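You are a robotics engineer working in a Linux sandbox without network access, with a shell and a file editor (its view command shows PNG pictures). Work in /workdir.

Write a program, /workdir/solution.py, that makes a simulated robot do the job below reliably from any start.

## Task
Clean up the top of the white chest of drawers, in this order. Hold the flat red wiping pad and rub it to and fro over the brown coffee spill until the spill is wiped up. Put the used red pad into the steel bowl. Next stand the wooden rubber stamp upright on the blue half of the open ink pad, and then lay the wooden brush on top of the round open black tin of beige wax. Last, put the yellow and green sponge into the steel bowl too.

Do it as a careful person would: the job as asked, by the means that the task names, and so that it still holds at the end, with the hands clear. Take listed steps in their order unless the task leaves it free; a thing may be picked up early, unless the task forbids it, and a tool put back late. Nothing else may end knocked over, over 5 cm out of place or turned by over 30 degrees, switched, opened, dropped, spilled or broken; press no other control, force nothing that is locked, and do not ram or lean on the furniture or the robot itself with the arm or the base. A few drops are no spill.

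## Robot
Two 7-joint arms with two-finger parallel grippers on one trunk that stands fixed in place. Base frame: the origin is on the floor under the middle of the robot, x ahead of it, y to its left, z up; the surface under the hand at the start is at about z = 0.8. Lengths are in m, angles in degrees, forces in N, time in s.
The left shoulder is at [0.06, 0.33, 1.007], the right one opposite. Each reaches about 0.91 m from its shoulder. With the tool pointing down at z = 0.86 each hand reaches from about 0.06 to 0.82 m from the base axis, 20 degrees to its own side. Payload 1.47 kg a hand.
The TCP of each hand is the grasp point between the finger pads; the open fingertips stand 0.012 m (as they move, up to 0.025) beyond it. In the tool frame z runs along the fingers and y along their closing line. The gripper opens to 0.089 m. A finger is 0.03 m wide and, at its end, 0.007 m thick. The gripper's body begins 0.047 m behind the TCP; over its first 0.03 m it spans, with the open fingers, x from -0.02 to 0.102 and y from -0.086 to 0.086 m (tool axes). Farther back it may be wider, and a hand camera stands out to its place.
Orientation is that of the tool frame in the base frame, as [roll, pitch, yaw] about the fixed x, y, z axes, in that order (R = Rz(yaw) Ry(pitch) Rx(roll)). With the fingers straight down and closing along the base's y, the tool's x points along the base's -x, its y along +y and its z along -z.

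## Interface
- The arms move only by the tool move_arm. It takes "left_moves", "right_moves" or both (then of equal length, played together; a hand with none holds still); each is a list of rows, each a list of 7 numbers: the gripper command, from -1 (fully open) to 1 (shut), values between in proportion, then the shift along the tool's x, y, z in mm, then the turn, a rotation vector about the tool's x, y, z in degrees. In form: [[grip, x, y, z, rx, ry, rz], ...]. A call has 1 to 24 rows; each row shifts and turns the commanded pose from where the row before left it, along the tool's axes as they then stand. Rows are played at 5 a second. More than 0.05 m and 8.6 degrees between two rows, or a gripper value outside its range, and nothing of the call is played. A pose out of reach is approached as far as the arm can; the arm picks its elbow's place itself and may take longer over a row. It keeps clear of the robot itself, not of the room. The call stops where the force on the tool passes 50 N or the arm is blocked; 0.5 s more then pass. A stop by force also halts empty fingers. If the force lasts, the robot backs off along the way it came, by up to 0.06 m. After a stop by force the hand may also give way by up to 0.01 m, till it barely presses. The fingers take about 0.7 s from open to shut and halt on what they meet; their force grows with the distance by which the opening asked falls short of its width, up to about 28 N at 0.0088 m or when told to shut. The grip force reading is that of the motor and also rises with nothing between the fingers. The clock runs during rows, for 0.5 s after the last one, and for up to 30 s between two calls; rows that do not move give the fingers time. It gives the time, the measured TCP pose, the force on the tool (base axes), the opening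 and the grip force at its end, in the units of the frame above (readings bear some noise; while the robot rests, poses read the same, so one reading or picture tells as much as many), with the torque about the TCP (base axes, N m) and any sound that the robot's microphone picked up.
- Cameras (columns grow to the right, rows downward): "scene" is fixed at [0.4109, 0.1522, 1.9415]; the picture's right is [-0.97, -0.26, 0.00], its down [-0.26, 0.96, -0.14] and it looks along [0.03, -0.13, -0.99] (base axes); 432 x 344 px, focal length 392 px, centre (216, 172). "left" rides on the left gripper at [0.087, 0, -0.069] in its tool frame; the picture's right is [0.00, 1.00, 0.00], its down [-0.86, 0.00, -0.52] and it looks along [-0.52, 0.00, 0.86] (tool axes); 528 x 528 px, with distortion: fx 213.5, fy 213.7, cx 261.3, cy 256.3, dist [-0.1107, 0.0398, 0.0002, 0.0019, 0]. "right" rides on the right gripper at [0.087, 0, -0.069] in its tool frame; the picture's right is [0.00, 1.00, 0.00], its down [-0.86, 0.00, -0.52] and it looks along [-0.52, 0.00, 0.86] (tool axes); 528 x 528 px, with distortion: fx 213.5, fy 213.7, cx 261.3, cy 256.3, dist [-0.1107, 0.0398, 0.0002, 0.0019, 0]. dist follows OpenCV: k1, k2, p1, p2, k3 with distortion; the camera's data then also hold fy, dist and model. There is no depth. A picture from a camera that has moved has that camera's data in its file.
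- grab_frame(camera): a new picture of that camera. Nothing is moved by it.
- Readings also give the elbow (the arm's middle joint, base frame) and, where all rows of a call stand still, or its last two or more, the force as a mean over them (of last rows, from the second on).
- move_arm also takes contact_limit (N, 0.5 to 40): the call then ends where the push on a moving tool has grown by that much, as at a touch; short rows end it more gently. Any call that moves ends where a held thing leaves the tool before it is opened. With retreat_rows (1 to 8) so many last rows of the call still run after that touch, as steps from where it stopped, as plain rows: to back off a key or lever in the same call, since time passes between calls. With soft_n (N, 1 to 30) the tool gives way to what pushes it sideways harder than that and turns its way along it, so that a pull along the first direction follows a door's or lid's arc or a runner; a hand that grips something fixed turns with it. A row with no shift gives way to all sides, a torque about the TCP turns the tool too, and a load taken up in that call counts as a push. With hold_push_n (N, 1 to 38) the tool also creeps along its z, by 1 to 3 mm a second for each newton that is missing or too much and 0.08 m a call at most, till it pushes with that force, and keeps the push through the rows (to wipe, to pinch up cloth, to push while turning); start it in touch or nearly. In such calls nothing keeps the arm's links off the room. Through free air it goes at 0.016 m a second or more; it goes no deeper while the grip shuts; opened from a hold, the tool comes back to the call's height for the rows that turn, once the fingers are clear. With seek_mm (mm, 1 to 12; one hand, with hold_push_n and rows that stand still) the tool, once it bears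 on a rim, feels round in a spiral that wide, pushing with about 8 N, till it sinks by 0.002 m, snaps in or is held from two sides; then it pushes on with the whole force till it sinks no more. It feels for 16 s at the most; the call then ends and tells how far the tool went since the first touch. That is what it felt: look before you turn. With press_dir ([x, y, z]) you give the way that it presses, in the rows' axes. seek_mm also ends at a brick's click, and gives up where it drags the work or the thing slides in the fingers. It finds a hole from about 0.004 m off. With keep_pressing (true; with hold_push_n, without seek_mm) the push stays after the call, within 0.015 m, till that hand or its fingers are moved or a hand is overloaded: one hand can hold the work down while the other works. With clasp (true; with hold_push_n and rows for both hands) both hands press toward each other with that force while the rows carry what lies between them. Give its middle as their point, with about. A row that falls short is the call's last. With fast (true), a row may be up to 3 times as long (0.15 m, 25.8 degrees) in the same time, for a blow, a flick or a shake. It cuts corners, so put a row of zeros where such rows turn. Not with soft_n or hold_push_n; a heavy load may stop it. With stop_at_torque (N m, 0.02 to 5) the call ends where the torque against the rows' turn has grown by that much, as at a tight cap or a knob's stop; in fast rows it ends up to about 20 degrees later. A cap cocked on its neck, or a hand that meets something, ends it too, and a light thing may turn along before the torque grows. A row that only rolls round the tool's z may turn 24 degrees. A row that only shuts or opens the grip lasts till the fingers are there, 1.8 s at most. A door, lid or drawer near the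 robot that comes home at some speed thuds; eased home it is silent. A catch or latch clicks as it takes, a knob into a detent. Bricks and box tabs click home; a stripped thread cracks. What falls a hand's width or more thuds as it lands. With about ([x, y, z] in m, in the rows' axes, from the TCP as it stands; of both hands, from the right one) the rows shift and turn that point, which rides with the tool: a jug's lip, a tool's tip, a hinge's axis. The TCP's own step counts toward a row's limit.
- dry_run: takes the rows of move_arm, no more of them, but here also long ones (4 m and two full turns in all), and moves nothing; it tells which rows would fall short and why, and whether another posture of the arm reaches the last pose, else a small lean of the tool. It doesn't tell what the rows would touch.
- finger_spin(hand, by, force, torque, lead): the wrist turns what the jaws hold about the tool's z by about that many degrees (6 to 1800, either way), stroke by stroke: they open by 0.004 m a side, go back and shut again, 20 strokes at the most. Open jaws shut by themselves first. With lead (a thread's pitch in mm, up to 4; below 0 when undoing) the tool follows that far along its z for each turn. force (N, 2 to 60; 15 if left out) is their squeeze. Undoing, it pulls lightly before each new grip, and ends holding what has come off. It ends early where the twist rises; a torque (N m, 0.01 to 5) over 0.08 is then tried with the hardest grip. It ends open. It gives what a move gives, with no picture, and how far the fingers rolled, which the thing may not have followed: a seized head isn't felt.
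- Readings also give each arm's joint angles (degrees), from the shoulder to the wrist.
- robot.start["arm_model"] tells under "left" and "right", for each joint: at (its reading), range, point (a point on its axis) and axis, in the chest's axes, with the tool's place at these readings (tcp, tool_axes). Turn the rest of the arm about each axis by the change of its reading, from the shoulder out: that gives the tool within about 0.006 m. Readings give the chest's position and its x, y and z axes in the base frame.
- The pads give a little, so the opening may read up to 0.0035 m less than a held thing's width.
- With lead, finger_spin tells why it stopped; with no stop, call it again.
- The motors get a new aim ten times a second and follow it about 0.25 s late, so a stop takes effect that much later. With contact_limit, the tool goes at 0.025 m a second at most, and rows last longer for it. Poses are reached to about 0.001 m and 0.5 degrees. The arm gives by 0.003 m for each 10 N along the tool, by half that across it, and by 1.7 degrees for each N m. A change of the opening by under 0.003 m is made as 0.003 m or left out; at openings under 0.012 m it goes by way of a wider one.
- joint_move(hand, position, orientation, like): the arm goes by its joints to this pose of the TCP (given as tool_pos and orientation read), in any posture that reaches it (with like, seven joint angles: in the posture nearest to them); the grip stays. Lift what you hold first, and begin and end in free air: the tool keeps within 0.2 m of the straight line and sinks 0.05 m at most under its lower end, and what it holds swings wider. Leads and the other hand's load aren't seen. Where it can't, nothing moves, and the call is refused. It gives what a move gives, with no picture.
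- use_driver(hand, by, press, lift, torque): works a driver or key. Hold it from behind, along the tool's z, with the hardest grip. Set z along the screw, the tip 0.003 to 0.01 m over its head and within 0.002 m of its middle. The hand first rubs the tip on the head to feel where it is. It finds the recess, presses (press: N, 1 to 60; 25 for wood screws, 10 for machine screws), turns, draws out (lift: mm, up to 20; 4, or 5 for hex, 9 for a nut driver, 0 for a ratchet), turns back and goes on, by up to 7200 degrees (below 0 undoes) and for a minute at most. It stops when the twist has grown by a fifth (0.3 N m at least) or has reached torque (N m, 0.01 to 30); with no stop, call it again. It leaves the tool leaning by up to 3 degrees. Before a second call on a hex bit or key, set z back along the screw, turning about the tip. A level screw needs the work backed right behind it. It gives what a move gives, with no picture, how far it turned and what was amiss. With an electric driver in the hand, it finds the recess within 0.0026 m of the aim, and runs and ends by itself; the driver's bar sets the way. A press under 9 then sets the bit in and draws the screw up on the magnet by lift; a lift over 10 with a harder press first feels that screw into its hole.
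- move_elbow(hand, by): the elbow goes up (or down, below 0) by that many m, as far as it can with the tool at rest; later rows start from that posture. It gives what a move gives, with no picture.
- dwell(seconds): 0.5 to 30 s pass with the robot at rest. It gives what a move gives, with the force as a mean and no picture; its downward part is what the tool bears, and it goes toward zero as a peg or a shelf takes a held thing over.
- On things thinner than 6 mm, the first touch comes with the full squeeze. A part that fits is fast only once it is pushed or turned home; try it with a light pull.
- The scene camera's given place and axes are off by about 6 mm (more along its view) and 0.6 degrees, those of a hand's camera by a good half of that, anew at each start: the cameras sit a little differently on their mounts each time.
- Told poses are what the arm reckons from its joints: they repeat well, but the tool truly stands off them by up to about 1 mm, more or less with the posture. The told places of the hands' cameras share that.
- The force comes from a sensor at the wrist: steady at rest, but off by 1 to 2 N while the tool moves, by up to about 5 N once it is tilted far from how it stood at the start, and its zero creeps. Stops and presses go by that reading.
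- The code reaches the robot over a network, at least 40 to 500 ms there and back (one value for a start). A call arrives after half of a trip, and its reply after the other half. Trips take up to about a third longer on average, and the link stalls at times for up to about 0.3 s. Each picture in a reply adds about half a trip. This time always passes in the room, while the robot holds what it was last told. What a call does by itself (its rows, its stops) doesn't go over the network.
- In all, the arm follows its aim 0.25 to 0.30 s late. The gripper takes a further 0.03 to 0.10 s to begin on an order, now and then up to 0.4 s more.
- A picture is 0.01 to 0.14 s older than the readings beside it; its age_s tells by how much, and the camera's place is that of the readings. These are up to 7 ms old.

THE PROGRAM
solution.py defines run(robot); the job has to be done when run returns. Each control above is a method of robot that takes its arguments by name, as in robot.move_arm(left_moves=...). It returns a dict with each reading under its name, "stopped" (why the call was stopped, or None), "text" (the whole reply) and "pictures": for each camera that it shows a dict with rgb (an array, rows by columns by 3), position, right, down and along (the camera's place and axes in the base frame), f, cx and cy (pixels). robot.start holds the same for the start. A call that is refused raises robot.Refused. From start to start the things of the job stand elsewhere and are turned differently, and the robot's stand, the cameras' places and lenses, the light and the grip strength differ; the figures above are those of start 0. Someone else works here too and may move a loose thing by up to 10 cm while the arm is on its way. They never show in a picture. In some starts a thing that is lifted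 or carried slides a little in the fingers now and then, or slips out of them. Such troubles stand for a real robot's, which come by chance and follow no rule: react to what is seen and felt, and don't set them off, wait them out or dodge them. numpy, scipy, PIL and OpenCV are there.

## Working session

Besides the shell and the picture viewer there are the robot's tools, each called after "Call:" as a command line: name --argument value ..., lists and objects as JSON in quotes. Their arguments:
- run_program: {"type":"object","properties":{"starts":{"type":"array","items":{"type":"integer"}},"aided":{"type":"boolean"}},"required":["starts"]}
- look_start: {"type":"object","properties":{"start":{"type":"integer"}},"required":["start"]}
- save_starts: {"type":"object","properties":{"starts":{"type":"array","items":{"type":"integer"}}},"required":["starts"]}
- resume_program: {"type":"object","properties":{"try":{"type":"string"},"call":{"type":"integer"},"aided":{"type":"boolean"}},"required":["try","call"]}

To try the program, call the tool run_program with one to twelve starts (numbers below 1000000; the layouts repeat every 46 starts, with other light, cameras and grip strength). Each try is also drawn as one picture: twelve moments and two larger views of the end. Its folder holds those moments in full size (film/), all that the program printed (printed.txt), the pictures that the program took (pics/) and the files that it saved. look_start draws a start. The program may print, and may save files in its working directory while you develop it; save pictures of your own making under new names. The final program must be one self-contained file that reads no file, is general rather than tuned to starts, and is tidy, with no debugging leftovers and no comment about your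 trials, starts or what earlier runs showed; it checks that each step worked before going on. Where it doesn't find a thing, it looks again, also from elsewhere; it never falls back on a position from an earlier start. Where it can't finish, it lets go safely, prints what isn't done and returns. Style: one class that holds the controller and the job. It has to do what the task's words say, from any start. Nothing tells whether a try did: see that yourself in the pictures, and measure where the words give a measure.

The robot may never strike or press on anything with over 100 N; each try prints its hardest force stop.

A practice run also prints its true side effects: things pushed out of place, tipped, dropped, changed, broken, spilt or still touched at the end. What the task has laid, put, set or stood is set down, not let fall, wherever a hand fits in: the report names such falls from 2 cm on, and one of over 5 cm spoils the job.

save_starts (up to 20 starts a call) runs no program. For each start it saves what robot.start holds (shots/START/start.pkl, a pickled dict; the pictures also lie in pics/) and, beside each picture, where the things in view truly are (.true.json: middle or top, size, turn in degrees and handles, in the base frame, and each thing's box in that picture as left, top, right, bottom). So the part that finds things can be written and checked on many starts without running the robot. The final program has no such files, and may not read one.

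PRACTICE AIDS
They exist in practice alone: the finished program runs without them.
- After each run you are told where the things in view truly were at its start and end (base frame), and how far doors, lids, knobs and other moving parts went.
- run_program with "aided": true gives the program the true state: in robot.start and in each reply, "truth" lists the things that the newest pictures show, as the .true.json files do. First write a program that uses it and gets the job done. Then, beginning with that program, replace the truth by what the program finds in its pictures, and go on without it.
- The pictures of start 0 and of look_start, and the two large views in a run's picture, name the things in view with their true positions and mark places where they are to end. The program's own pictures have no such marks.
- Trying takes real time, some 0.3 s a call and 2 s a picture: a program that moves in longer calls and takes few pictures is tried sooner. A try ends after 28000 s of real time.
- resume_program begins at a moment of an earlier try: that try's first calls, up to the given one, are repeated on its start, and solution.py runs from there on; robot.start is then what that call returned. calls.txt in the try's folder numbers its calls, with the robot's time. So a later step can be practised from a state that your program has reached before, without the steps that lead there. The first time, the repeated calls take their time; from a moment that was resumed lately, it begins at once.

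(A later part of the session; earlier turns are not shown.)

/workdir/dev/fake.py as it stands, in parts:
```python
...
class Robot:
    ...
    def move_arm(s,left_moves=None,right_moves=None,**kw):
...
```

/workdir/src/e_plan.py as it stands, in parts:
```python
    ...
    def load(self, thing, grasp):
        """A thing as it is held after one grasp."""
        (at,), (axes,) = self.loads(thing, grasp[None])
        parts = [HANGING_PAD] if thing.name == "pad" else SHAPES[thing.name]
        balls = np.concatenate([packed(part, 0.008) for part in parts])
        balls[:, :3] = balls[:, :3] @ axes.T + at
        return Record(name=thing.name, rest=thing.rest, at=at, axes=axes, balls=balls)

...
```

View /workdir/runs/038_start92/film.png

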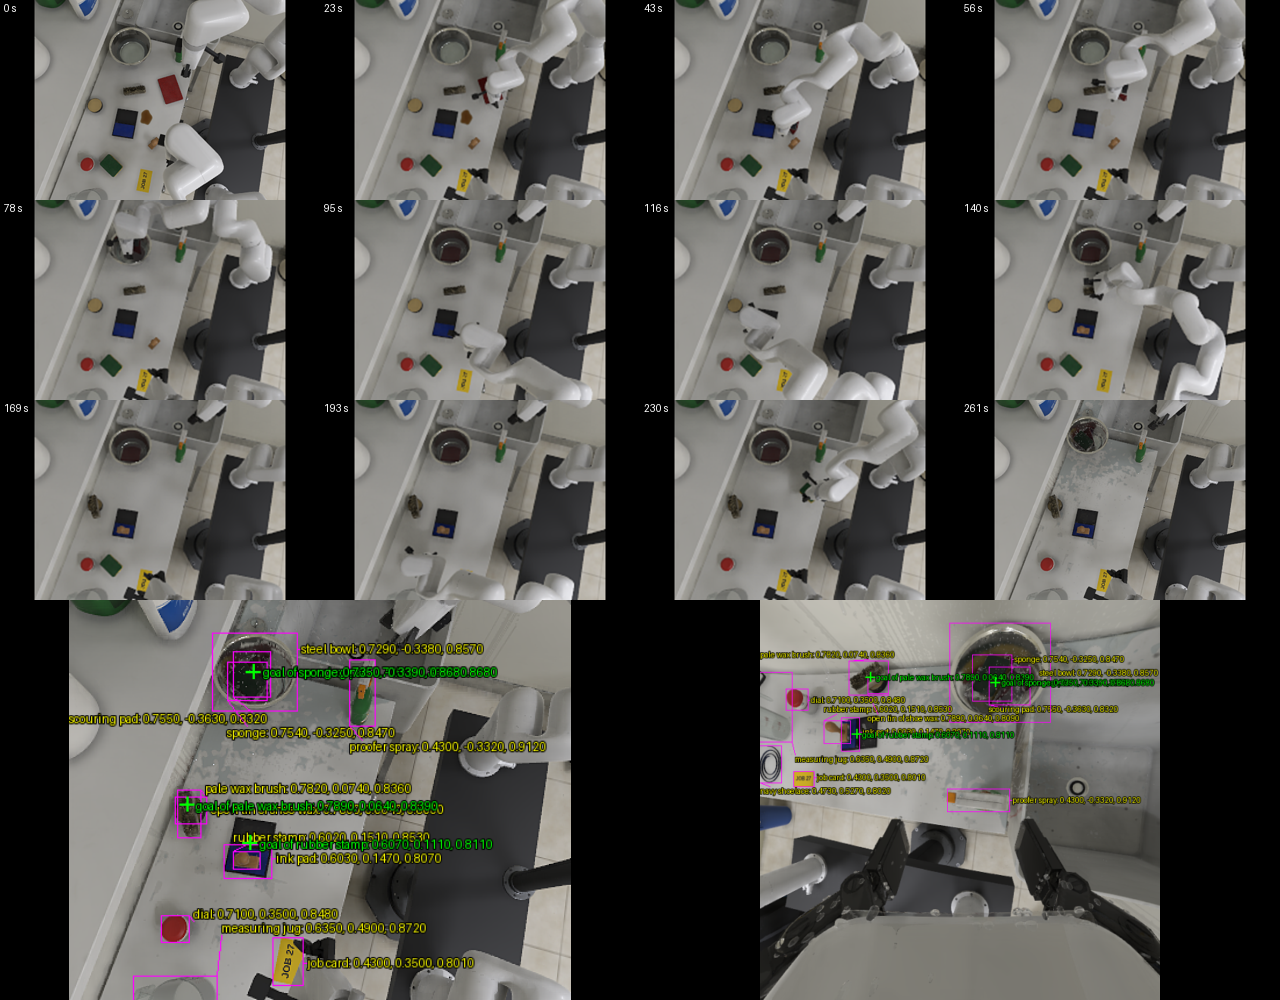

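```bash
cd /workdir && cat dev/strip.py dev/moved.py | head -60; python3 - <<'E'
import pickle,sys
sys.path.insert(0,'dev')
for r in ['038_start92','038_start41','038_start22']:
    sh=pickle.load(open(f'runs/{r}/shots.pkl','rb'))
    print(r)
    for s in sh[-6:]:
        tr=s[5]
        print(' ',s[0],{k[:8]:[round(x,3) for x in tr[k]['centre']] for k in ('steel bowl','sponge','scouring pad') if k in tr})
E
cat runs/038_start41/printed.txt | tail -20
```

```text
import cv2,glob,sys,numpy as np
fs=sorted(glob.glob('/workdir/runs/%s*/pics/*%s.png'%(sys.argv[1],sys.argv[2])))[-8:]
ims=[cv2.imread(f)[120:460,94:434] for f in fs]; ims+=[ims[0]*0]*(8-len(ims))
cv2.imwrite('/workdir/view/m.png',np.vstack([np.hstack(ims[:4]),np.hstack(ims[4:])]))
import pickle,glob,sys,numpy as np
from types import SimpleNamespace
for d in sorted(sum([glob.glob('/workdir/runs/%s*'%a) for a in sys.argv[1:]],[])):
    try: S=pickle.load(open(d+'/shots.pkl','rb'))
    except Exception: continue
    last={}; out=[]
    for sh in S:
        for n,t in sh[5].items():
            if n in('steel bowl','scouring pad','ink pad','open tin of shoe wax','sponge','rubber stamp','pale wax brush'):
                c=np.array(t['centre'])
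                if n in last and 0.02<np.linalg.norm((c-last[n])[:2])<0.13 and abs(c[2]-last[n][2])<0.002 and c[2]<0.85 and not any(sh[3].values()) or n in last and n in('steel bowl','ink pad','open tin of shoe wax') and np.linalg.norm((c-last[n])[:2])>0.02: out.append(f'{n}@{sh[0]} {np.linalg.norm((c-last[n])[:2]):.2f}')
                last[n]=c
    if out: print(d.split('/')[-1],out)
038_start92
  125 {'steel bo': [0.693, -0.281, 0.848], 'sponge': [0.429, -0.108, 0.816], 'scouring': [0.69, -0.271, 0.845]}
  126 {'steel bo': [0.693, -0.281, 0.848], 'sponge': [0.429, -0.108, 0.816], 'scouring': [0.69, -0.271, 0.845]}
  130 {'steel bo': [0.693, -0.281, 0.848], 'sponge': [0.692, -0.279, 0.933], 'scouring': [0.69, -0.271, 0.845]}
  131 {'steel bo': [0.693, -0.281, 0.848], 'sponge': [0.692, -0.279, 0.933], 'scouring': [0.69, -0.271, 0.845]}
  138 {'steel bo': [0.737, -0.336, 0.849], 'sponge': [0.762, -0.325, 0.836], 'scouring': [0.758, -0.35, 0.818]}
  139 {'steel bo': [0.733, -0.335, 0.854], 'sponge': [0.752, -0.32, 0.837], 'scouring': [0.75, -0.357, 0.824]}
038_start41
  147 {'steel bo': [0.635, -0.229, 0.848], 'sponge': [0.344, 0.181, 0.816], 'scouring': [0.636, -0.238, 0.845]}
  148 {'steel bo': [0.635, -0.229, 0.848], 'sponge': [0.344, 0.181, 0.816], 'scouring': [0.636, -0.238, 0.845]}
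  153 {'steel bo': [0.635, -0.229, 0.848], 'sponge': [0.634, -0.229, 0.93], 'scouring': [0.636, -0.238, 0.845]}
  154 {'steel bo': [0.635, -0.229, 0.848], 'sponge': [0.634, -0.229, 0.93], 'scouring': [0.636, -0.238, 0.845]}
  161 {'steel bo': [0.635, -0.229, 0.848], 'sponge': [0.66, -0.232, 0.839], 'scouring': [0.636, -0.238, 0.823]}
  162 {'steel bo': [0.635, -0.229, 0.848], 'sponge': [0.66, -0.232, 0.839], 'scouring': [0.636, -0.238, 0.823]}
038_start22
  145 {'steel bo': [0.586, -0.376, 0.848], 'sponge': [0.47, 0.23, 0.816], 'scouring': [0.583, -0.375, 0.843]}
  146 {'steel bo': [0.586, -0.376, 0.848], 'sponge': [0.47, 0.23, 0.816], 'scouring': [0.583, -0.375, 0.843]}
  152 {'steel bo': [0.586, -0.376, 0.848], 'sponge': [0.587, -0.388, 0.927], 'scouring': [0.583, -0.375, 0.843]}
  153 {'steel bo': [0.586, -0.376, 0.848], 'sponge': [0.587, -0.388, 0.927], 'scouring': [0.583, -0.375, 0.843]}
  159 {'steel bo': [0.514, -0.438, 0.849], 'sponge': [0.535, -0.441, 0.829], 'scouring': [0.507, -0.437, 0.816]}
  160 {'steel bo': [0.509, -0.438, 0.855], 'sponge': [0.526, -0.439, 0.838], 'scouring': [0.502, -0.438, 0.823]}
Trouble: the stamp slipped out of the fingers
Trouble: the stamp is no longer to be had with the left hand
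Trouble: no way to get at the stamp
Trouble: no way to get at the stamp
Trouble: no way to get at the stamp
Trouble: no way to get at the stamp
Trouble: no way to get at the stamp
Trouble: no way to get at the stamp
Not done: the stamp isn't at the ink pad
```

```bash
cd /workdir && cp solution.py /tmp/sol_trace.py && cat > solution.py <<'E'
import numpy as np
def run(robot):
    def tr(tag):
        r=robot.grab_frame(camera='right'); r2=robot.grab_frame(camera='scene')
        t={x['name']:np.round(x['centre'],3).tolist() for q in (r,r2) for x in (q['truth']['things'] if isinstance(q['truth'],dict) else q['truth']) if x['name'] in('steel bowl','sponge','scouring pad')}
        print(tag,t)
    s=robot.start
    print({k:s[k] for k in s if k.startswith('right')})
    tr('start')
E
echo
```

```text
(no output)
```

Call:
resume_program --try "038_start92" --call 135 --aided true

```text
start 92: the simulator could not run this start; take another
```

```bash
cd /workdir && cat solution.py | head -20 && ls runs | tail -8
```

```text
import numpy as np
def run(robot):
    def tr(tag):
        r=robot.grab_frame(camera='right'); r2=robot.grab_frame(camera='scene')
        t={x['name']:np.round(x['centre'],3).tolist() for q in (r,r2) for x in (q['truth']['things'] if isinstance(q['truth'],dict) else q['truth']) if x['name'] in('steel bowl','sponge','scouring pad')}
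        print(tag,t)
    s=robot.start
    print({k:s[k] for k in s if k.startswith('right')})
    tr('start')
037_start92
038_start111
038_start117
038_start13
038_start22
038_start41
038_start92
039_start92
```

Call:
resume_program --try "038_start22" --call 157 --aided true

```text
start 22: the program ran to its end; ended at 236 s after 2 calls; force stops 0; side effects: spilled 182 ml or g; bowl was pushed out of place; something was spilt; picture: runs/040_start22/film.png
truly, at the start (base frame, m): scouring pad middle [0.345, -0.242, 0.805], turned -86.0 degrees; steel bowl middle [0.586, -0.376, 0.848], turned -107.0 degrees; rubber stamp middle [0.314, 0.034, 0.839], turned 22.0 degrees; ink pad middle [0.501, 0.114, 0.807], turned -56.0 degrees; pale wax brush middle [0.73, -0.097, 0.818], turned -97.0 degrees; open tin of shoe wax middle [0.712, 0.089, 0.809], turned -113.0 degrees; sponge middle [0.47, 0.23, 0.816]; proofer spray trigger middle [0.38, -0.401, 0.98], turned to -0.0 degrees (shut 0.0, open 20.0); proofer spray middle [0.38, -0.432, 0.912], turned -90.0 degrees; job card middle [0.38, 0.25, 0.801], turned -85.0 degrees
truly, at the end (base frame, m): scouring pad middle [0.602, -0.432, 0.818]; steel bowl middle [0.592, -0.435, 0.848], turned -156.0 degrees; rubber stamp middle [0.495, 0.108, 0.853], turned -56.0 degrees; ink pad middle [0.501, 0.114, 0.807], turned -56.0 degrees; pale wax brush middle [0.71, 0.08, 0.836], turned -90.0 degrees; open tin of shoe wax middle [0.713, 0.089, 0.809], turned -113.0 degrees; sponge middle [0.621, -0.444, 0.837], turned -11.0 degrees; proofer spray middle [0.38, -0.432, 0.912], turned -90.0 degrees; plug middle [0.732, -0.59, 0.873], turned -90.0 degrees; top right supply chest drawer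 middle [0.471, -0.237, 0.68], slid to 0.0 (shut 0.0, open 0.393); measuring jug middle [0.585, 0.39, 0.872], turned 0.0 degrees; job card middle [0.38, 0.25, 0.801], turned -85.0 degrees; navy shoelace middle [0.423, 0.427, 0.802]; dial middle [0.66, 0.25, 0.848], turned to 0.0 degrees (shut 0.0, open 355.0); ink pad lid middle [0.562, 0.155, 0.802], turned to 180.0 degrees (shut 0.0, open 180.0); kitchen timer middle [0.66, 0.25, 0.817], turned -90.0 degrees
truly, parts that move: proofer spray trigger turns from 0 (shut) to 20 (open) degrees: -0 at the start, -0 to -0 on the way, -0 at the end; dial turns from 0 (shut) to 355 (open) degrees: 0 at the start, 0 to 0 on the way, 0 at the end; ink pad lid turns from 0 (shut) to 180 (open) degrees: 180 at the start, 180 to 180 on the way, 180 at the end; top right supply chest drawer slides from 0 (shut) to 393 (open) mm: 0 at the start, 0 to 0 on the way, 0 at the end; second right supply chest drawer slides from 0 (shut) to 393 (open) mm: 0 at the start, 0 to 0 on the way, 0 at the end; top left supply chest drawer slides from 0 (shut) to 393 (open) mm: 0 at the start, 0 to 0 on the way, 0 at the end; second left supply chest drawer slides from 0 (shut) to 393 (open) mm: 0 at the start, 0 to 0 on the way, 0 at the end; hot tap turns from 0 (shut) to 85 (open) degrees: 0 at the start, 0 to 0 on the way, 0 at the end
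{'right_tool_pos': [0.5934, -0.3881, 0.9338], 'right_orientation': [-180.0, -10.2, 0.3], 'right_ft_force': [-0.4, 0.2, 0.0], 'right_wrist_torque': [-0.03, -0.06, 0.0], 'right_finger_gap': 0.0803, 'right_grasp_force': 0.0, 'right_joint angles': [-13.2, 7.7, 6.9, 116.3, 0.3, 45.9, -7.0], 'right_elbow': [0.15, -0.3449, 1.29], "right joints allow a turn about the tool's z of": [180.0, -170.0]}
start {'scouring pad': [0.603, -0.429, 0.819], 'steel bowl': [0.592, -0.431, 0.85], 'sponge': [0.623, -0.428, 0.844]}
```

```bash
cd /workdir && cat > solution.py <<'E'
import numpy as np
def run(robot):
    def tr(tag,m=None):
        r=robot.grab_frame(camera='right')
        t={x['name'][:8]:(np.round(x['centre'],3).tolist(),x.get('tilt')) for q in (r,) for x in (q['truth']['things'] if isinstance(q['truth'],dict) else q['truth']) if x['name'] in('steel bowl','sponge','scouring pad')}
        print(tag,t, m and (m['right_tool_pos'],m['right_ft_force'],m['right_finger_gap'],m['right_grasp_force']))
    tr('start',robot.start)
    g=1-2*0.08/0.0887
    m=robot.move_arm(right_moves=[[g,0,0,0,0,0,0]]); tr('open',m)
    for i in range(7):
        m=robot.move_arm(right_moves=[[g,0,0,-10,0,0,0]]); tr('up%d'%i,m)
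E
echo
```

```text
(no output)
```

Call:
resume_program --try "038_start22" --call 155 --aided true

```text
start 22: the program ran to its end; ended at 242 s after 17 calls; force stops 0; side effects: spilled 200 ml or g; bowl was pushed out of place; something was spilt; picture: runs/041_start22/film.png
truly, at the start (base frame, m): scouring pad middle [0.345, -0.242, 0.805], turned -86.0 degrees; steel bowl middle [0.586, -0.376, 0.848], turned -107.0 degrees; rubber stamp middle [0.314, 0.034, 0.839], turned 22.0 degrees; ink pad middle [0.501, 0.114, 0.807], turned -56.0 degrees; pale wax brush middle [0.73, -0.097, 0.818], turned -97.0 degrees; open tin of shoe wax middle [0.712, 0.089, 0.809], turned -113.0 degrees; sponge middle [0.47, 0.23, 0.816]; proofer spray trigger middle [0.38, -0.401, 0.98], turned to -0.0 degrees (shut 0.0, open 20.0); proofer spray middle [0.38, -0.432, 0.912], turned -90.0 degrees; job card middle [0.38, 0.25, 0.801], turned -85.0 degrees
truly, at the end (base frame, m): scouring pad middle [0.647, -0.451, 0.823]; steel bowl middle [0.625, -0.438, 0.848], turned -140.0 degrees; rubber stamp middle [0.495, 0.108, 0.853], turned -56.0 degrees; ink pad middle [0.501, 0.114, 0.807], turned -56.0 degrees; pale wax brush middle [0.71, 0.08, 0.836], turned -90.0 degrees; open tin of shoe wax middle [0.713, 0.089, 0.809], turned -113.0 degrees; sponge middle [0.606, -0.428, 0.828], turned -54.0 degrees; proofer spray middle [0.38, -0.432, 0.912], turned -90.0 degrees; plug middle [0.732, -0.59, 0.873], turned -90.0 degrees; top right supply chest drawer middle [0.471, -0.237, 0.68], slid to 0.0 (shut 0.0, open 0.393); measuring jug middle [0.585, 0.39, 0.872], turned 0.0 degrees; job card middle [0.38, 0.25, 0.801], turned -85.0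 degrees; navy shoelace middle [0.423, 0.427, 0.802]; dial middle [0.66, 0.25, 0.848], turned to 0.0 degrees (shut 0.0, open 355.0); ink pad lid middle [0.562, 0.155, 0.802], turned to 180.0 degrees (shut 0.0, open 180.0); kitchen timer middle [0.66, 0.25, 0.817], turned -90.0 degrees
truly, parts that move: proofer spray trigger turns from 0 (shut) to 20 (open) degrees: -0 at the start, -0 to -0 on the way, -0 at the end; dial turns from 0 (shut) to 355 (open) degrees: 0 at the start, 0 to 0 on the way, 0 at the end; ink pad lid turns from 0 (shut) to 180 (open) degrees: 180 at the start, 180 to 180 on the way, 180 at the end; top right supply chest drawer slides from 0 (shut) to 393 (open) mm: 0 at the start, 0 to 0 on the way, 0 at the end; second right supply chest drawer slides from 0 (shut) to 393 (open) mm: 0 at the start, 0 to 0 on the way, 0 at the end; top left supply chest drawer slides from 0 (shut) to 393 (open) mm: 0 at the start, 0 to 0 on the way, 0 at the end; second left supply chest drawer slides from 0 (shut) to 393 (open) mm: 0 at the start, 0 to 0 on the way, 0 at the end; hot tap turns from 0 (shut) to 85 (open) degrees: 0 at the start, 0 to 0 on the way, 0 at the end
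start {'scouring': ([0.591, -0.37, 0.823], None), 'steel bo': ([0.587, -0.379, 0.85], 2), 'sponge': ([0.599, -0.388, 0.84], 18)} ([0.5993, -0.3875, 0.8638], [-0.2, -0.1, 1.5], 0.036, 8.6)
open {'scouring': ([0.599, -0.402, 0.816], None), 'steel bo': ([0.606, -0.398, 0.848], 0), 'sponge': ([0.63, -0.395, 0.828], 3)} ([0.5995, -0.3874, 0.8638], [-0.3, 0.2, -0.3], 0.0808, 0.3)
up0 {'scouring': ([0.61, -0.42, 0.815], None), 'steel bo': ([0.614, -0.421, 0.848], 0), 'sponge': ([0.636, -0.43, 0.834], 10)} ([0.5973, -0.3879, 0.873], [-0.3, 0.3, -0.3], 0.0803, 0.1)
up1 {'scouring': ([0.616, -0.424, 0.816], None), 'steel bo': ([0.613, -0.424, 0.848], 0), 'sponge': ([0.629, -0.444, 0.831], 2)} ([0.5953, -0.3876, 0.884], [-0.2, 0.4, -0.1], 0.0803, 0.1)
up2 {'scouring': ([0.65, -0.411, 0.819], None), 'steel bo': ([0.641, -0.412, 0.853], 4), 'sponge': ([0.64, -0.404, 0.846], 35)} ([0.5944, -0.3883, 0.8941], [-0.1, 0.1, 0.3], 0.0803, 0.1)
up3 {'scouring': ([0.645, -0.431, 0.831], None), 'steel bo': ([0.622, -0.421, 0.85], 1), 'sponge': ([0.597, -0.418, 0.836], 23)} ([0.5926, -0.3875, 0.9028], [-0.1, 0.2, -0.3], 0.0803, 0.1)
up4 {'scouring': ([0.658, -0.446, 0.825], None), 'steel bo': ([0.636, -0.439, 0.85], 1), 'sponge': ([0.618, -0.426, 0.829], 13)} ([0.5904, -0.3874, 0.9123], [0.0, 1.0, 0.5], 0.0808, 0.1)
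up5 {'scouring': ([0.652, -0.451, 0.825], None), 'steel bo': ([0.631, -0.439, 0.85], 2), 'sponge': ([0.612, -0.427, 0.83], 13)} ([0.5891, -0.3886, 0.9222], [-0.3, 0.2, -0.2], 0.0803, 0.0)
up6 {'scouring': ([0.645, -0.452, 0.825], None), 'steel bo': ([0.624, -0.439, 0.849], 1), 'sponge': ([0.603, -0.429, 0.829], 13)} ([0.5876, -0.3877, 0.9314], [-0.4, 0.2, -0.2], 0.0803, 0.1)
```

```bash
cd /workdir && cat > solution.py <<'E'
import numpy as np
def run(robot):
    def tr(tag,m=None):
        r=robot.grab_frame(camera='right')
        t={x['name'][:8]:(np.round(x['centre'],3).tolist(),x.get('tilt')) for q in (r,) for x in (q['truth']['things'] if isinstance(q['truth'],dict) else q['truth']) if x['name'] in('steel bowl','sponge','scouring pad')}
        print(tag,t, m and (m['right_tool_pos'],m['right_ft_force'],m['right_finger_gap'],m['right_grasp_force']))
    tr('start',robot.start)
    g0=1-2*0.034/0.0887
    for i in range(4):
        m=robot.move_arm(right_moves=[[g0,0,0,5,0,0,0]]+[[g0,0,0,0,0,0,0]]*3); tr('down%d'%i,m)
    g=1-2*0.08/0.0887
    m=robot.move_arm(right_moves=[[g,0,0,0,0,0,0]]); tr('open',m)
    m=robot.dwell(seconds=2); tr('dwell',m)
    m=robot.move_arm(right_moves=[[g,0,0,-10,0,0,0]]*7); tr('up',m)
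    m=robot.dwell(seconds=5); tr('dwell',m)
E
echo
```

```text
(no output)
```

Call:
resume_program --try "038_start22" --call 154 --aided true

```text
start 22: the program ran to its end; ended at 248 s after 17 calls; force stops 0; side effects: none; picture: runs/042_start22/film.png
truly, at the start (base frame, m): scouring pad middle [0.345, -0.242, 0.805], turned -86.0 degrees; steel bowl middle [0.586, -0.376, 0.848], turned -107.0 degrees; rubber stamp middle [0.314, 0.034, 0.839], turned 22.0 degrees; ink pad middle [0.501, 0.114, 0.807], turned -56.0 degrees; pale wax brush middle [0.73, -0.097, 0.818], turned -97.0 degrees; open tin of shoe wax middle [0.712, 0.089, 0.809], turned -113.0 degrees; sponge middle [0.47, 0.23, 0.816]; proofer spray trigger middle [0.38, -0.401, 0.98], turned to -0.0 degrees (shut 0.0, open 20.0); proofer spray middle [0.38, -0.432, 0.912], turned -90.0 degrees; job card middle [0.38, 0.25, 0.801], turned -85.0 degrees
truly, at the end (base frame, m): scouring pad middle [0.581, -0.373, 0.844]; steel bowl middle [0.586, -0.376, 0.848], turned -107.0 degrees; rubber stamp middle [0.495, 0.108, 0.853], turned -56.0 degrees; ink pad middle [0.501, 0.114, 0.807], turned -56.0 degrees; pale wax brush middle [0.71, 0.08, 0.836], turned -90.0 degrees; open tin of shoe wax middle [0.713, 0.089, 0.809], turned -113.0 degrees; sponge middle [0.604, -0.402, 0.857], turned -6.0 degrees; proofer spray middle [0.38, -0.432, 0.912], turned -90.0 degrees; plug middle [0.732, -0.59, 0.873], turned -90.0 degrees; top right supply chest drawer middle [0.471, -0.237, 0.68], slid to 0.0 (shut 0.0, open 0.393); measuring jug middle [0.585, 0.39, 0.872], turned 0.0 degrees; job card middle [0.38, 0.25, 0.801], turned -85.0 degrees; navy shoelace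 middle [0.423, 0.427, 0.802]; dial middle [0.66, 0.25, 0.848], turned to 0.0 degrees (shut 0.0, open 355.0); ink pad lid middle [0.562, 0.155, 0.802], turned to 180.0 degrees (shut 0.0, open 180.0); kitchen timer middle [0.66, 0.25, 0.817], turned -90.0 degrees
truly, parts that move: proofer spray trigger turns from 0 (shut) to 20 (open) degrees: -0 at the start, -0 to -0 on the way, -0 at the end; dial turns from 0 (shut) to 355 (open) degrees: 0 at the start, 0 to 0 on the way, 0 at the end; ink pad lid turns from 0 (shut) to 180 (open) degrees: 180 at the start, 180 to 180 on the way, 180 at the end; top right supply chest drawer slides from 0 (shut) to 393 (open) mm: 0 at the start, 0 to 0 on the way, 0 at the end; second right supply chest drawer slides from 0 (shut) to 393 (open) mm: 0 at the start, 0 to 0 on the way, 0 at the end; top left supply chest drawer slides from 0 (shut) to 393 (open) mm: 0 at the start, 0 to 0 on the way, 0 at the end; second left supply chest drawer slides from 0 (shut) to 393 (open) mm: 0 at the start, 0 to 0 on the way, 0 at the end; hot tap turns from 0 (shut) to 85 (open) degrees: 0 at the start, 0 to 0 on the way, 0 at the end
start {'scouring': ([0.583, -0.374, 0.842], None), 'steel bo': ([0.586, -0.376, 0.848], 0), 'sponge': ([0.593, -0.388, 0.877], 29)} ([0.5958, -0.3878, 0.9031], [-0.4, 0.2, 0.1], 0.0355, 8.2)
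down0 {'scouring': ([0.583, -0.373, 0.842], None), 'steel bo': ([0.586, -0.376, 0.848], 0), 'sponge': ([0.593, -0.387, 0.873], 29)} ([0.5966, -0.3875, 0.8987], [-0.2, 0.1, 0.2], 0.0355, 8.4)
down1 {'scouring': ([0.582, -0.372, 0.842], None), 'steel bo': ([0.586, -0.376, 0.848], 0), 'sponge': ([0.595, -0.387, 0.868], 29)} ([0.5979, -0.3871, 0.894], [-0.4, 0.4, 0.0], 0.0355, 9.0)
down2 {'scouring': ([0.581, -0.372, 0.841], None), 'steel bo': ([0.586, -0.376, 0.848], 0), 'sponge': ([0.595, -0.388, 0.863], 29)} ([0.5982, -0.388, 0.8891], [-0.2, 0.4, 0.0], 0.0355, 7.8)
down3 {'scouring': ([0.58, -0.37, 0.84], None), 'steel bo': ([0.586, -0.376, 0.848], 0), 'sponge': ([0.596, -0.388, 0.858], 29)} ([0.5992, -0.3878, 0.8842], [-0.4, 0.4, 0.0], 0.0355, 7.6)
open {'scouring': ([0.581, -0.373, 0.844], None), 'steel bo': ([0.586, -0.376, 0.848], 0), 'sponge': ([0.604, -0.402, 0.857], 35)} ([0.5992, -0.3878, 0.8841], [-0.3, 0.2, -0.1], 0.0803, 0.0)
dwell {'scouring': ([0.581, -0.373, 0.844], None), 'steel bo': ([0.586, -0.376, 0.848], 0), 'sponge': ([0.604, -0.402, 0.857], 35)} ([0.5992, -0.3878, 0.8842], [-0.3, 0.2, -0.2], 0.0803, 0.1)
up {'scouring': ([0.581, -0.373, 0.844], None), 'steel bo': ([0.586, -0.376, 0.848], 0), 'sponge': ([0.604, -0.402, 0.857], 35)} ([0.5866, -0.3879, 0.9531], [-0.4, 0.3, -0.1], 0.0803, 0.1)
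dwell {'scouring': ([0.581, -0.373, 0.844], None), 'steel bo': ([0.586, -0.376, 0.848], 0), 'sponge': ([0.604, -0.402, 0.857], 35)} ([0.5867, -0.3878, 0.9529], [-0.3, 0.2, -0.3], 0.0803, 0.1)
```

```bash
cd /workdir && cat /tmp/ed1.py 2>/dev/null; cp -r src src_038 2>/dev/null; grep -n "PICK\|TROUBLE\|SHOVE\|SURVEY\|LOWER\|see 2" runs/038_start41/log.txt | sed -n 10,48p | cut -c1-230; cat dev/rep.py | head -50
```

```text
import re
def sub(f, a, b, n=1):
    p='/workdir/src/'+f; s=open(p).read()
    assert s.count(a)>=1, (f, a)
    assert n==0 or s.count(a)==n, (f, a, s.count(a))
    open(p,'w').write(s.replace(a,b))
38:[44 81s] PICK stamp left [  0.353   0.049   0.858 285.      0.      0.   ] -> [ 0.581  0.137  0.872  8.     0.    -0.   ]
39:[47 87s]   see 2 bow = e1 | sta q0.98 e4 a-2 | bru = e8 a0 | spo = e4 | ink = e4 a-1 | tin = e7 cpu0.2
44:[54 98s] TROUBLE the stamp slipped out of the fingers ['advance', 'bring', 'carry', 'put', 'travel', 'take_route', 'move', 'play']
45:[54 98s] SURVEY
46:[57 102s]   see 2 sta q0.57 rest1 e41! a20 | bru = e8 a0 | spo = e10! | ink = e4 a-1 | tin q0.97 e7 cpu0.2
48:[57 102s] PICK stamp left [   0.39     0.101    0.832 -125.5    -25.      -0.   ] -> [ 0.565  0.139  0.872 -7.    65.    -0.   ]
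49:[61 111s]   see 2 bow = e1 | sta q0.67 e6 a88 | bru = e8 a0 | spo = e10! | ink = e4 a-1 | tin q0.82 e9! cpu0.3
50:[64 114s]   see 2 bow = e1 | sta q0.92 rest1 e40! a0 | bru = e8 a0 | spo = e10! | ink = e4 a-1 | tin q0.90 e8 cpu0.2
51:[64 114s] TROUBLE the stamp is no longer to be had with the left hand ['advance', 'bring', 'carry', 'pick', 'pick']
52:[64 114s] SURVEY
53:[67 120s]   see 2 sta = rest1 e40! a0 | bru = e8 a0 | spo = e10! | ink = e4 a-1 | tin q0.97 e7 cpu0.1
55:[70 124s]   see 2 bow = e1 | sta q0.94 rest1 e37! a1 | bru q0.88 e4 a-1 | spo = e10! | ink = e4 a-1 | tin = e7 cpu0.3
56:[71 127s] SHOVE stamp
57:[71 127s] TROUBLE no way to get at the stamp ['advance', 'bring', 'shove', 'shove', 'plan_shove']
58:[71 127s] SURVEY
59:[73 127s]   see 2 sta = rest1 e37! a1 | bru q0.88 e8 a0 | spo = e10! | ink = e4 a-1 | tin q0.98 e9 cpu0.1
61:[76 131s]   see 2 bow = e1 | sta q0.94 rest1 e36! a0 | bru q0.91 e3 a0 | spo = e10! | ink = e4 a-1 | tin = e9 cpu0.3
62:[77 135s] SHOVE stamp
63:[77 135s] TROUBLE no way to get at the stamp ['advance', 'bring', 'shove', 'shove', 'plan_shove']
64:[77 135s] SURVEY
65:[79 135s]   see 2 sta = rest1 e36! a0 | bru q0.87 e8 a-1 | spo = e10! | ink = e4 a-1 | tin q0.97 e7 cpu0.2
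67:[82 140s]   see 2 bow = e1 | sta q0.94 rest1 e36! a0 | bru q0.92 e3 a0 | spo = e10! | ink = e4 a-1 | tin = e7 cpu0.3
68:[83 144s] SHOVE stamp
69:[83 144s] TROUBLE no way to get at the stamp ['advance', 'bring', 'shove', 'shove', 'plan_shove']
70:[83 144s] SURVEY
71:[85 144s]   see 2 sta = rest1 e36! a0 | bru q0.88 e8 a-1 | spo = e10! | ink = e4 a-1 | tin q0.97 e7 cpu0.1
73:[88 149s]   see 2 bow = e1 | sta q0.94 rest1 e36! a1 | bru q0.89 e6 a-1 | spo = e10! | ink = e4 a-1 | tin = e7 cpu0.3
74:[89 153s] SHOVE stamp
75:[89 153s] TROUBLE no way to get at the stamp ['advance', 'bring', 'shove', 'shove', 'plan_shove']
76:[89 153s] SURVEY
77:[91 153s]   see 2 sta = rest1 e36! a1 | bru q0.86 e6 a-1 | spo = e10! | ink = e4 a-1 | tin q0.97 e7 cpu0.1
79:[94 158s]   see 2 bow = e1 | sta q0.94 rest1 e37! a-1 | bru q0.91 e4 a0 | spo = e10! | ink = e4 a-1 | tin = e7 cpu0.2
80:[95 161s] SHOVE stamp
81:[95 161s] TROUBLE no way to get at the stamp ['advance', 'bring', 'shove', 'shove', 'plan_shove']
82:[95 161s] SURVEY
83:[97 161s]   see 2 sta = rest1 e37! a-1 | bru q0.88 e8 a-1 | spo = e10! | ink = e4 a-1 | tin q0.98 e8 cpu0.1
85:[100 165s]   see 2 bow = e1 | sta q0.93 rest1 e36! a1 | bru q0.91 e3 a0 | spo = e10! | ink = e4 a-1 | tin = e8 cpu0.2
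86:[101 168s] SHOVE stamp
87:[101 168s] TROUBLE no way to get at the stamp ['advance', 'bring', 'shove', 'shove', 'plan_shove']
import sys,time,pickle,copy,os,glob
os.environ['OMP_NUM_THREADS']='1'; os.environ['OPENBLAS_NUM_THREADS']='1'
sys.path.insert(0,'/workdir/dev')
SRC=''.join(open('/workdir/src/'+f).read() for f in ('a_geom.py','b_vision.py','c_see.py','d_move.py','e_plan.py','f_job.py'))
exec(compile(SRC,'/workdir/dev/_all.py','exec')); open('/workdir/dev/_all.py','w').write(SRC)
cv2.setNumThreads(1)
from common import load,save,tile,label
np.set_printoptions(precision=3,suppress=True,linewidth=200)
NAMES={'bowl':'steel bowl','pad':'scouring pad','ink pad':'ink pad','tin':'open tin of shoe wax','sponge':'sponge','stamp':'rubber stamp','brush':'pale wax brush','bottle':'proofer spray','jug':'measuring jug','timer':'dial','card':'job card'}
def relink(t):
    t=copy.copy(t)
    if t.name in RESTS:
        same=[r for r in RESTS[t.name] if np.allclose(r.tip,t.rest.tip) and r.colour==t.rest.colour]
        t.rest=same[0] if same else RESTS[t.name][0]
    return t
class Run:
    def __init__(s,run):
        s.dir=glob.glob('/workdir/runs/'+run+'*')[0] if not os.path.isdir('/workdir/runs/'+run) else '/workdir/runs/'+run
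        s.shots=pickle.load(open(s.dir+'/shots.pkl','rb')); s.start=int(s.dir.split('start')[-1])
        s.c=Cleaner(Record(start=load(s.start%46)[0]))
        s.index={}; s.files=[f for f in sorted(glob.glob(s.dir+'/pics/*.png'),key=lambda f:int(os.path.basename(f).split('_')[0])) if '/000_' not in f]
        for k,sh in enumerate(s.shots): s.index[sh[0] if sh[0] else -k-1]=k
    def picture(s,n):
        sh=s.shots[s.index[n]]; p=dict(sh[1])
        f=s.files[[int(l.split()[0]) for l in open(s.dir+'/calls.txt') if 'grab_frame' in l].index(n)] if n>0 else s.dir+'/pics/000_%s.png'%('left','right')[-n-1]
        p['rgb']=np.ascontiguousarray(cv2.imread(f)[:,:,::-1]); return p
    def at(s,*ns):
        c=s.c; V=[]
        for n in ns:
            sh=s.shots[s.index[n]]; c.now=sh[2]; c.held=dict(sh[3]); c.things={k:relink(v) for k,v in sh[4].items()}
            c.front,c.right=sh[6] if sh[6][0] else s.shots[-1][6]
            if sh[6][0]: c.top=c.inset(GRID)>0
            V.append(c.view_of(s.picture(n))); s.truth=sh[5]
        return V
def show(v): return ((v.rgb*170).clip(0,255)*np.where(v.seen,1,0.5)[...,None]+np.where(v.seen,0,1)[...,None]*[60,0,60]).astype(np.uint8)
def crop(v,thing,r=0.09,mask=None,parts=None,z=4):
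    im=show(v); c=cast(v,thing.at+[0,0,0.02]).astype(int); k=int(r/CELL)
    w=(slice(max(c[0]-k,0),c[0]+k),slice(max(c[1]-k,0),c[1]+k))
    im=cv2.resize(im[w],None,fx=z,fy=z,interpolation=cv2.INTER_CUBIC)
    for m,col in ((mask,(0,255,0)),(outline(v,placed(thing,parts or thing.rest.parts)),(255,0,255))):
        if m is not None:
            cs,_=cv2.findContours(cv2.resize(m[w].astype(np.uint8),None,fx=z,fy=z,interpolation=cv2.INTER_NEAREST),cv2.RETR_LIST,cv2.CHAIN_APPROX_NONE); cv2.drawContours(im,cs,-1,col,1)
    return im[::-1,::-1]
def truly(T,n):
    t=T[NAMES[n]]; yaw=t.get('yaw',0)
    if 'corners' in t:
        k=np.array(t['corners']); e=max([k[1]-k[0],k[2]-k[1]],key=lambda v:norm(v[:2])); yaw=float(bearing(e))
    if n=='brush': yaw-=90
    fl=t['foot_top_z'][0]-TOP if 'foot_top_z' in t else 0
    return posed(n,RESTS[n][0] if n in RESTS else resting(None,SHAPES[n]),*t['centre'][:2],yaw,fl)
```

```bash
cd /workdir && cat dev/mc.py; cat dev/mc2.sh; cat build.sh
```

```text
import sys
A=sys.argv[1:]; sys.argv=sys.argv[:1]
exec(open('/workdir/dev/fake.py').read().split("if __name__")[0])
import io,contextlib
# usage: mc.py MODE first last [v]; MODE: stamp | brush | sponge (dropped on the way) | move (one thing moved by up to 10 cm)
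def body(t): return np.concatenate([packed(p,0.004) for p in SHAPES[t.name]])[:,:3]@t.axes.T+t.at
def free(c,t):
    b=body(t)
    if c.inset(b.mean(0))<0.03 or b[:,0].max()>c.front+0.505: return False
    for n,o in c.world.items():
        if n in (t.name,'card'): continue
        for p in placed(o):
            box=prism(p)
            if n=='bowl': box.radius=0.085
            if box.bottom<b[:,2].max() and beside(box,b).min()<0.005: return False
    return True
def setup(mode,seed):
    rng=np.random.default_rng(seed); d,T=load(seed%46); c=Fake(d,T,'v' in A); W=c.world
    off=offset(T); c.front,c.right=0.34+off[0],-0.40+off[1]; order=list(TARGETS)
    if mode=='move':
        while True:
            n=rng.choice(LOOSE); t=W[n]; new=posed(n,t.rest,*(t.at[:2]+rng.uniform(0.04,0.1)*heading(rng.uniform(0,360))[:2]),t.yaw+rng.uniform(-20,20),0.0)
            if free(c,new) and c.inset(body(new)).min()>-0.005 and (n not in('bowl','tin','pad') or norm(new.at[:2]-off-[0.51,0.05])>0.15): break
        W[n]=new; c.note(f'{n}@{new.at[:2].round(2)}'); return c
    for n in order[:order.index(mode)]:
        if n=='pad': del W[n]; c.in_bowl.add(n)
        else:
            g=W[TARGETS[n]]; W[n]=posed(n,RESTS[n][0],*g.at[:2],g.yaw if n=='stamp' else 90+rng.uniform(-60,60),0.014 if n=='stamp' else 0.018)
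    a,b=W[mode].at[:2],W[TARGETS[mode]].at[:2]
    while True:
        rest=RESTS[mode][rng.choice([1,1,1,1,3,0]) if mode=='stamp' else 0]
        new=posed(mode,rest,*(a+(b-a)*rng.uniform()+rng.normal(0,0.05,2)),rng.uniform(-180,180),0.0)
        if free(c,new): break
    W[mode]=new; c.note(f'rest{[r is rest for r in RESTS[mode]].index(True)}@{new.at[:2].round(2)} up{bearing(new.axes[:,2]) if mode=="stamp" else new.yaw:.0f}')
    for n in order[order.index(mode)+1:]: c.tries[n]=TRIES
    return c
if __name__=='__main__':
    mode=A[0]; seeds=range(int(A[1]),int(A[2])) if A[2].isdigit() and int(A[2])>int(A[1]) else [int(A[1])]
    good=0; kinds=Counter()
    for seed in seeds:
        c=setup(mode,seed); o=io.StringIO(); t0=time.time()
        with contextlib.redirect_stdout(sys.stdout if 'v' in A else o): c.work()
        ok=c.wiped() and all(c.done(n) for n in TARGETS) if mode=='move' else c.done(mode); good+=ok
        steps=len([n for n in c.notes[1:] if not n.startswith('stroke')]); kinds[steps if ok else 'fail']+=1
        if not ok or 'all' in A or any('TROUBLE' in n for n in c.notes):
            notes=[n for i,n in enumerate(c.notes) if n not in c.notes[:i] and not (mode=='move' and n.startswith('stroke'))]
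            print(seed,'ok' if ok else 'FAIL',f'{time.time()-t0:.0f}s',' | '.join(notes)[-260:] if mode!='move' else notes[0]+' '+' | '.join(notes[1:])[-200:],flush=True)
    print(mode,good,'of',len(seeds),dict(kinds))
#!/bin/sh
# usage: mc2.sh MODE first count
h=$(( $2 + $3 / 2 )); e=$(( $2 + $3 ))
python3 /workdir/dev/mc.py $1 $2 $h $4 > /tmp/o0 2>&1 &
python3 /workdir/dev/mc.py $1 $h $e $4 > /tmp/o1 2>&1
wait; cat /tmp/o0 /tmp/o1
#!/bin/sh
# usage: build.sh [extra files appended for practice]
cd /workdir && cat src/a_geom.py src/b_vision.py src/c_see.py src/d_move.py src/e_plan.py src/f_job.py "$@" > solution.py && python3 -m py_compile solution.py && wc -l solution.py
```

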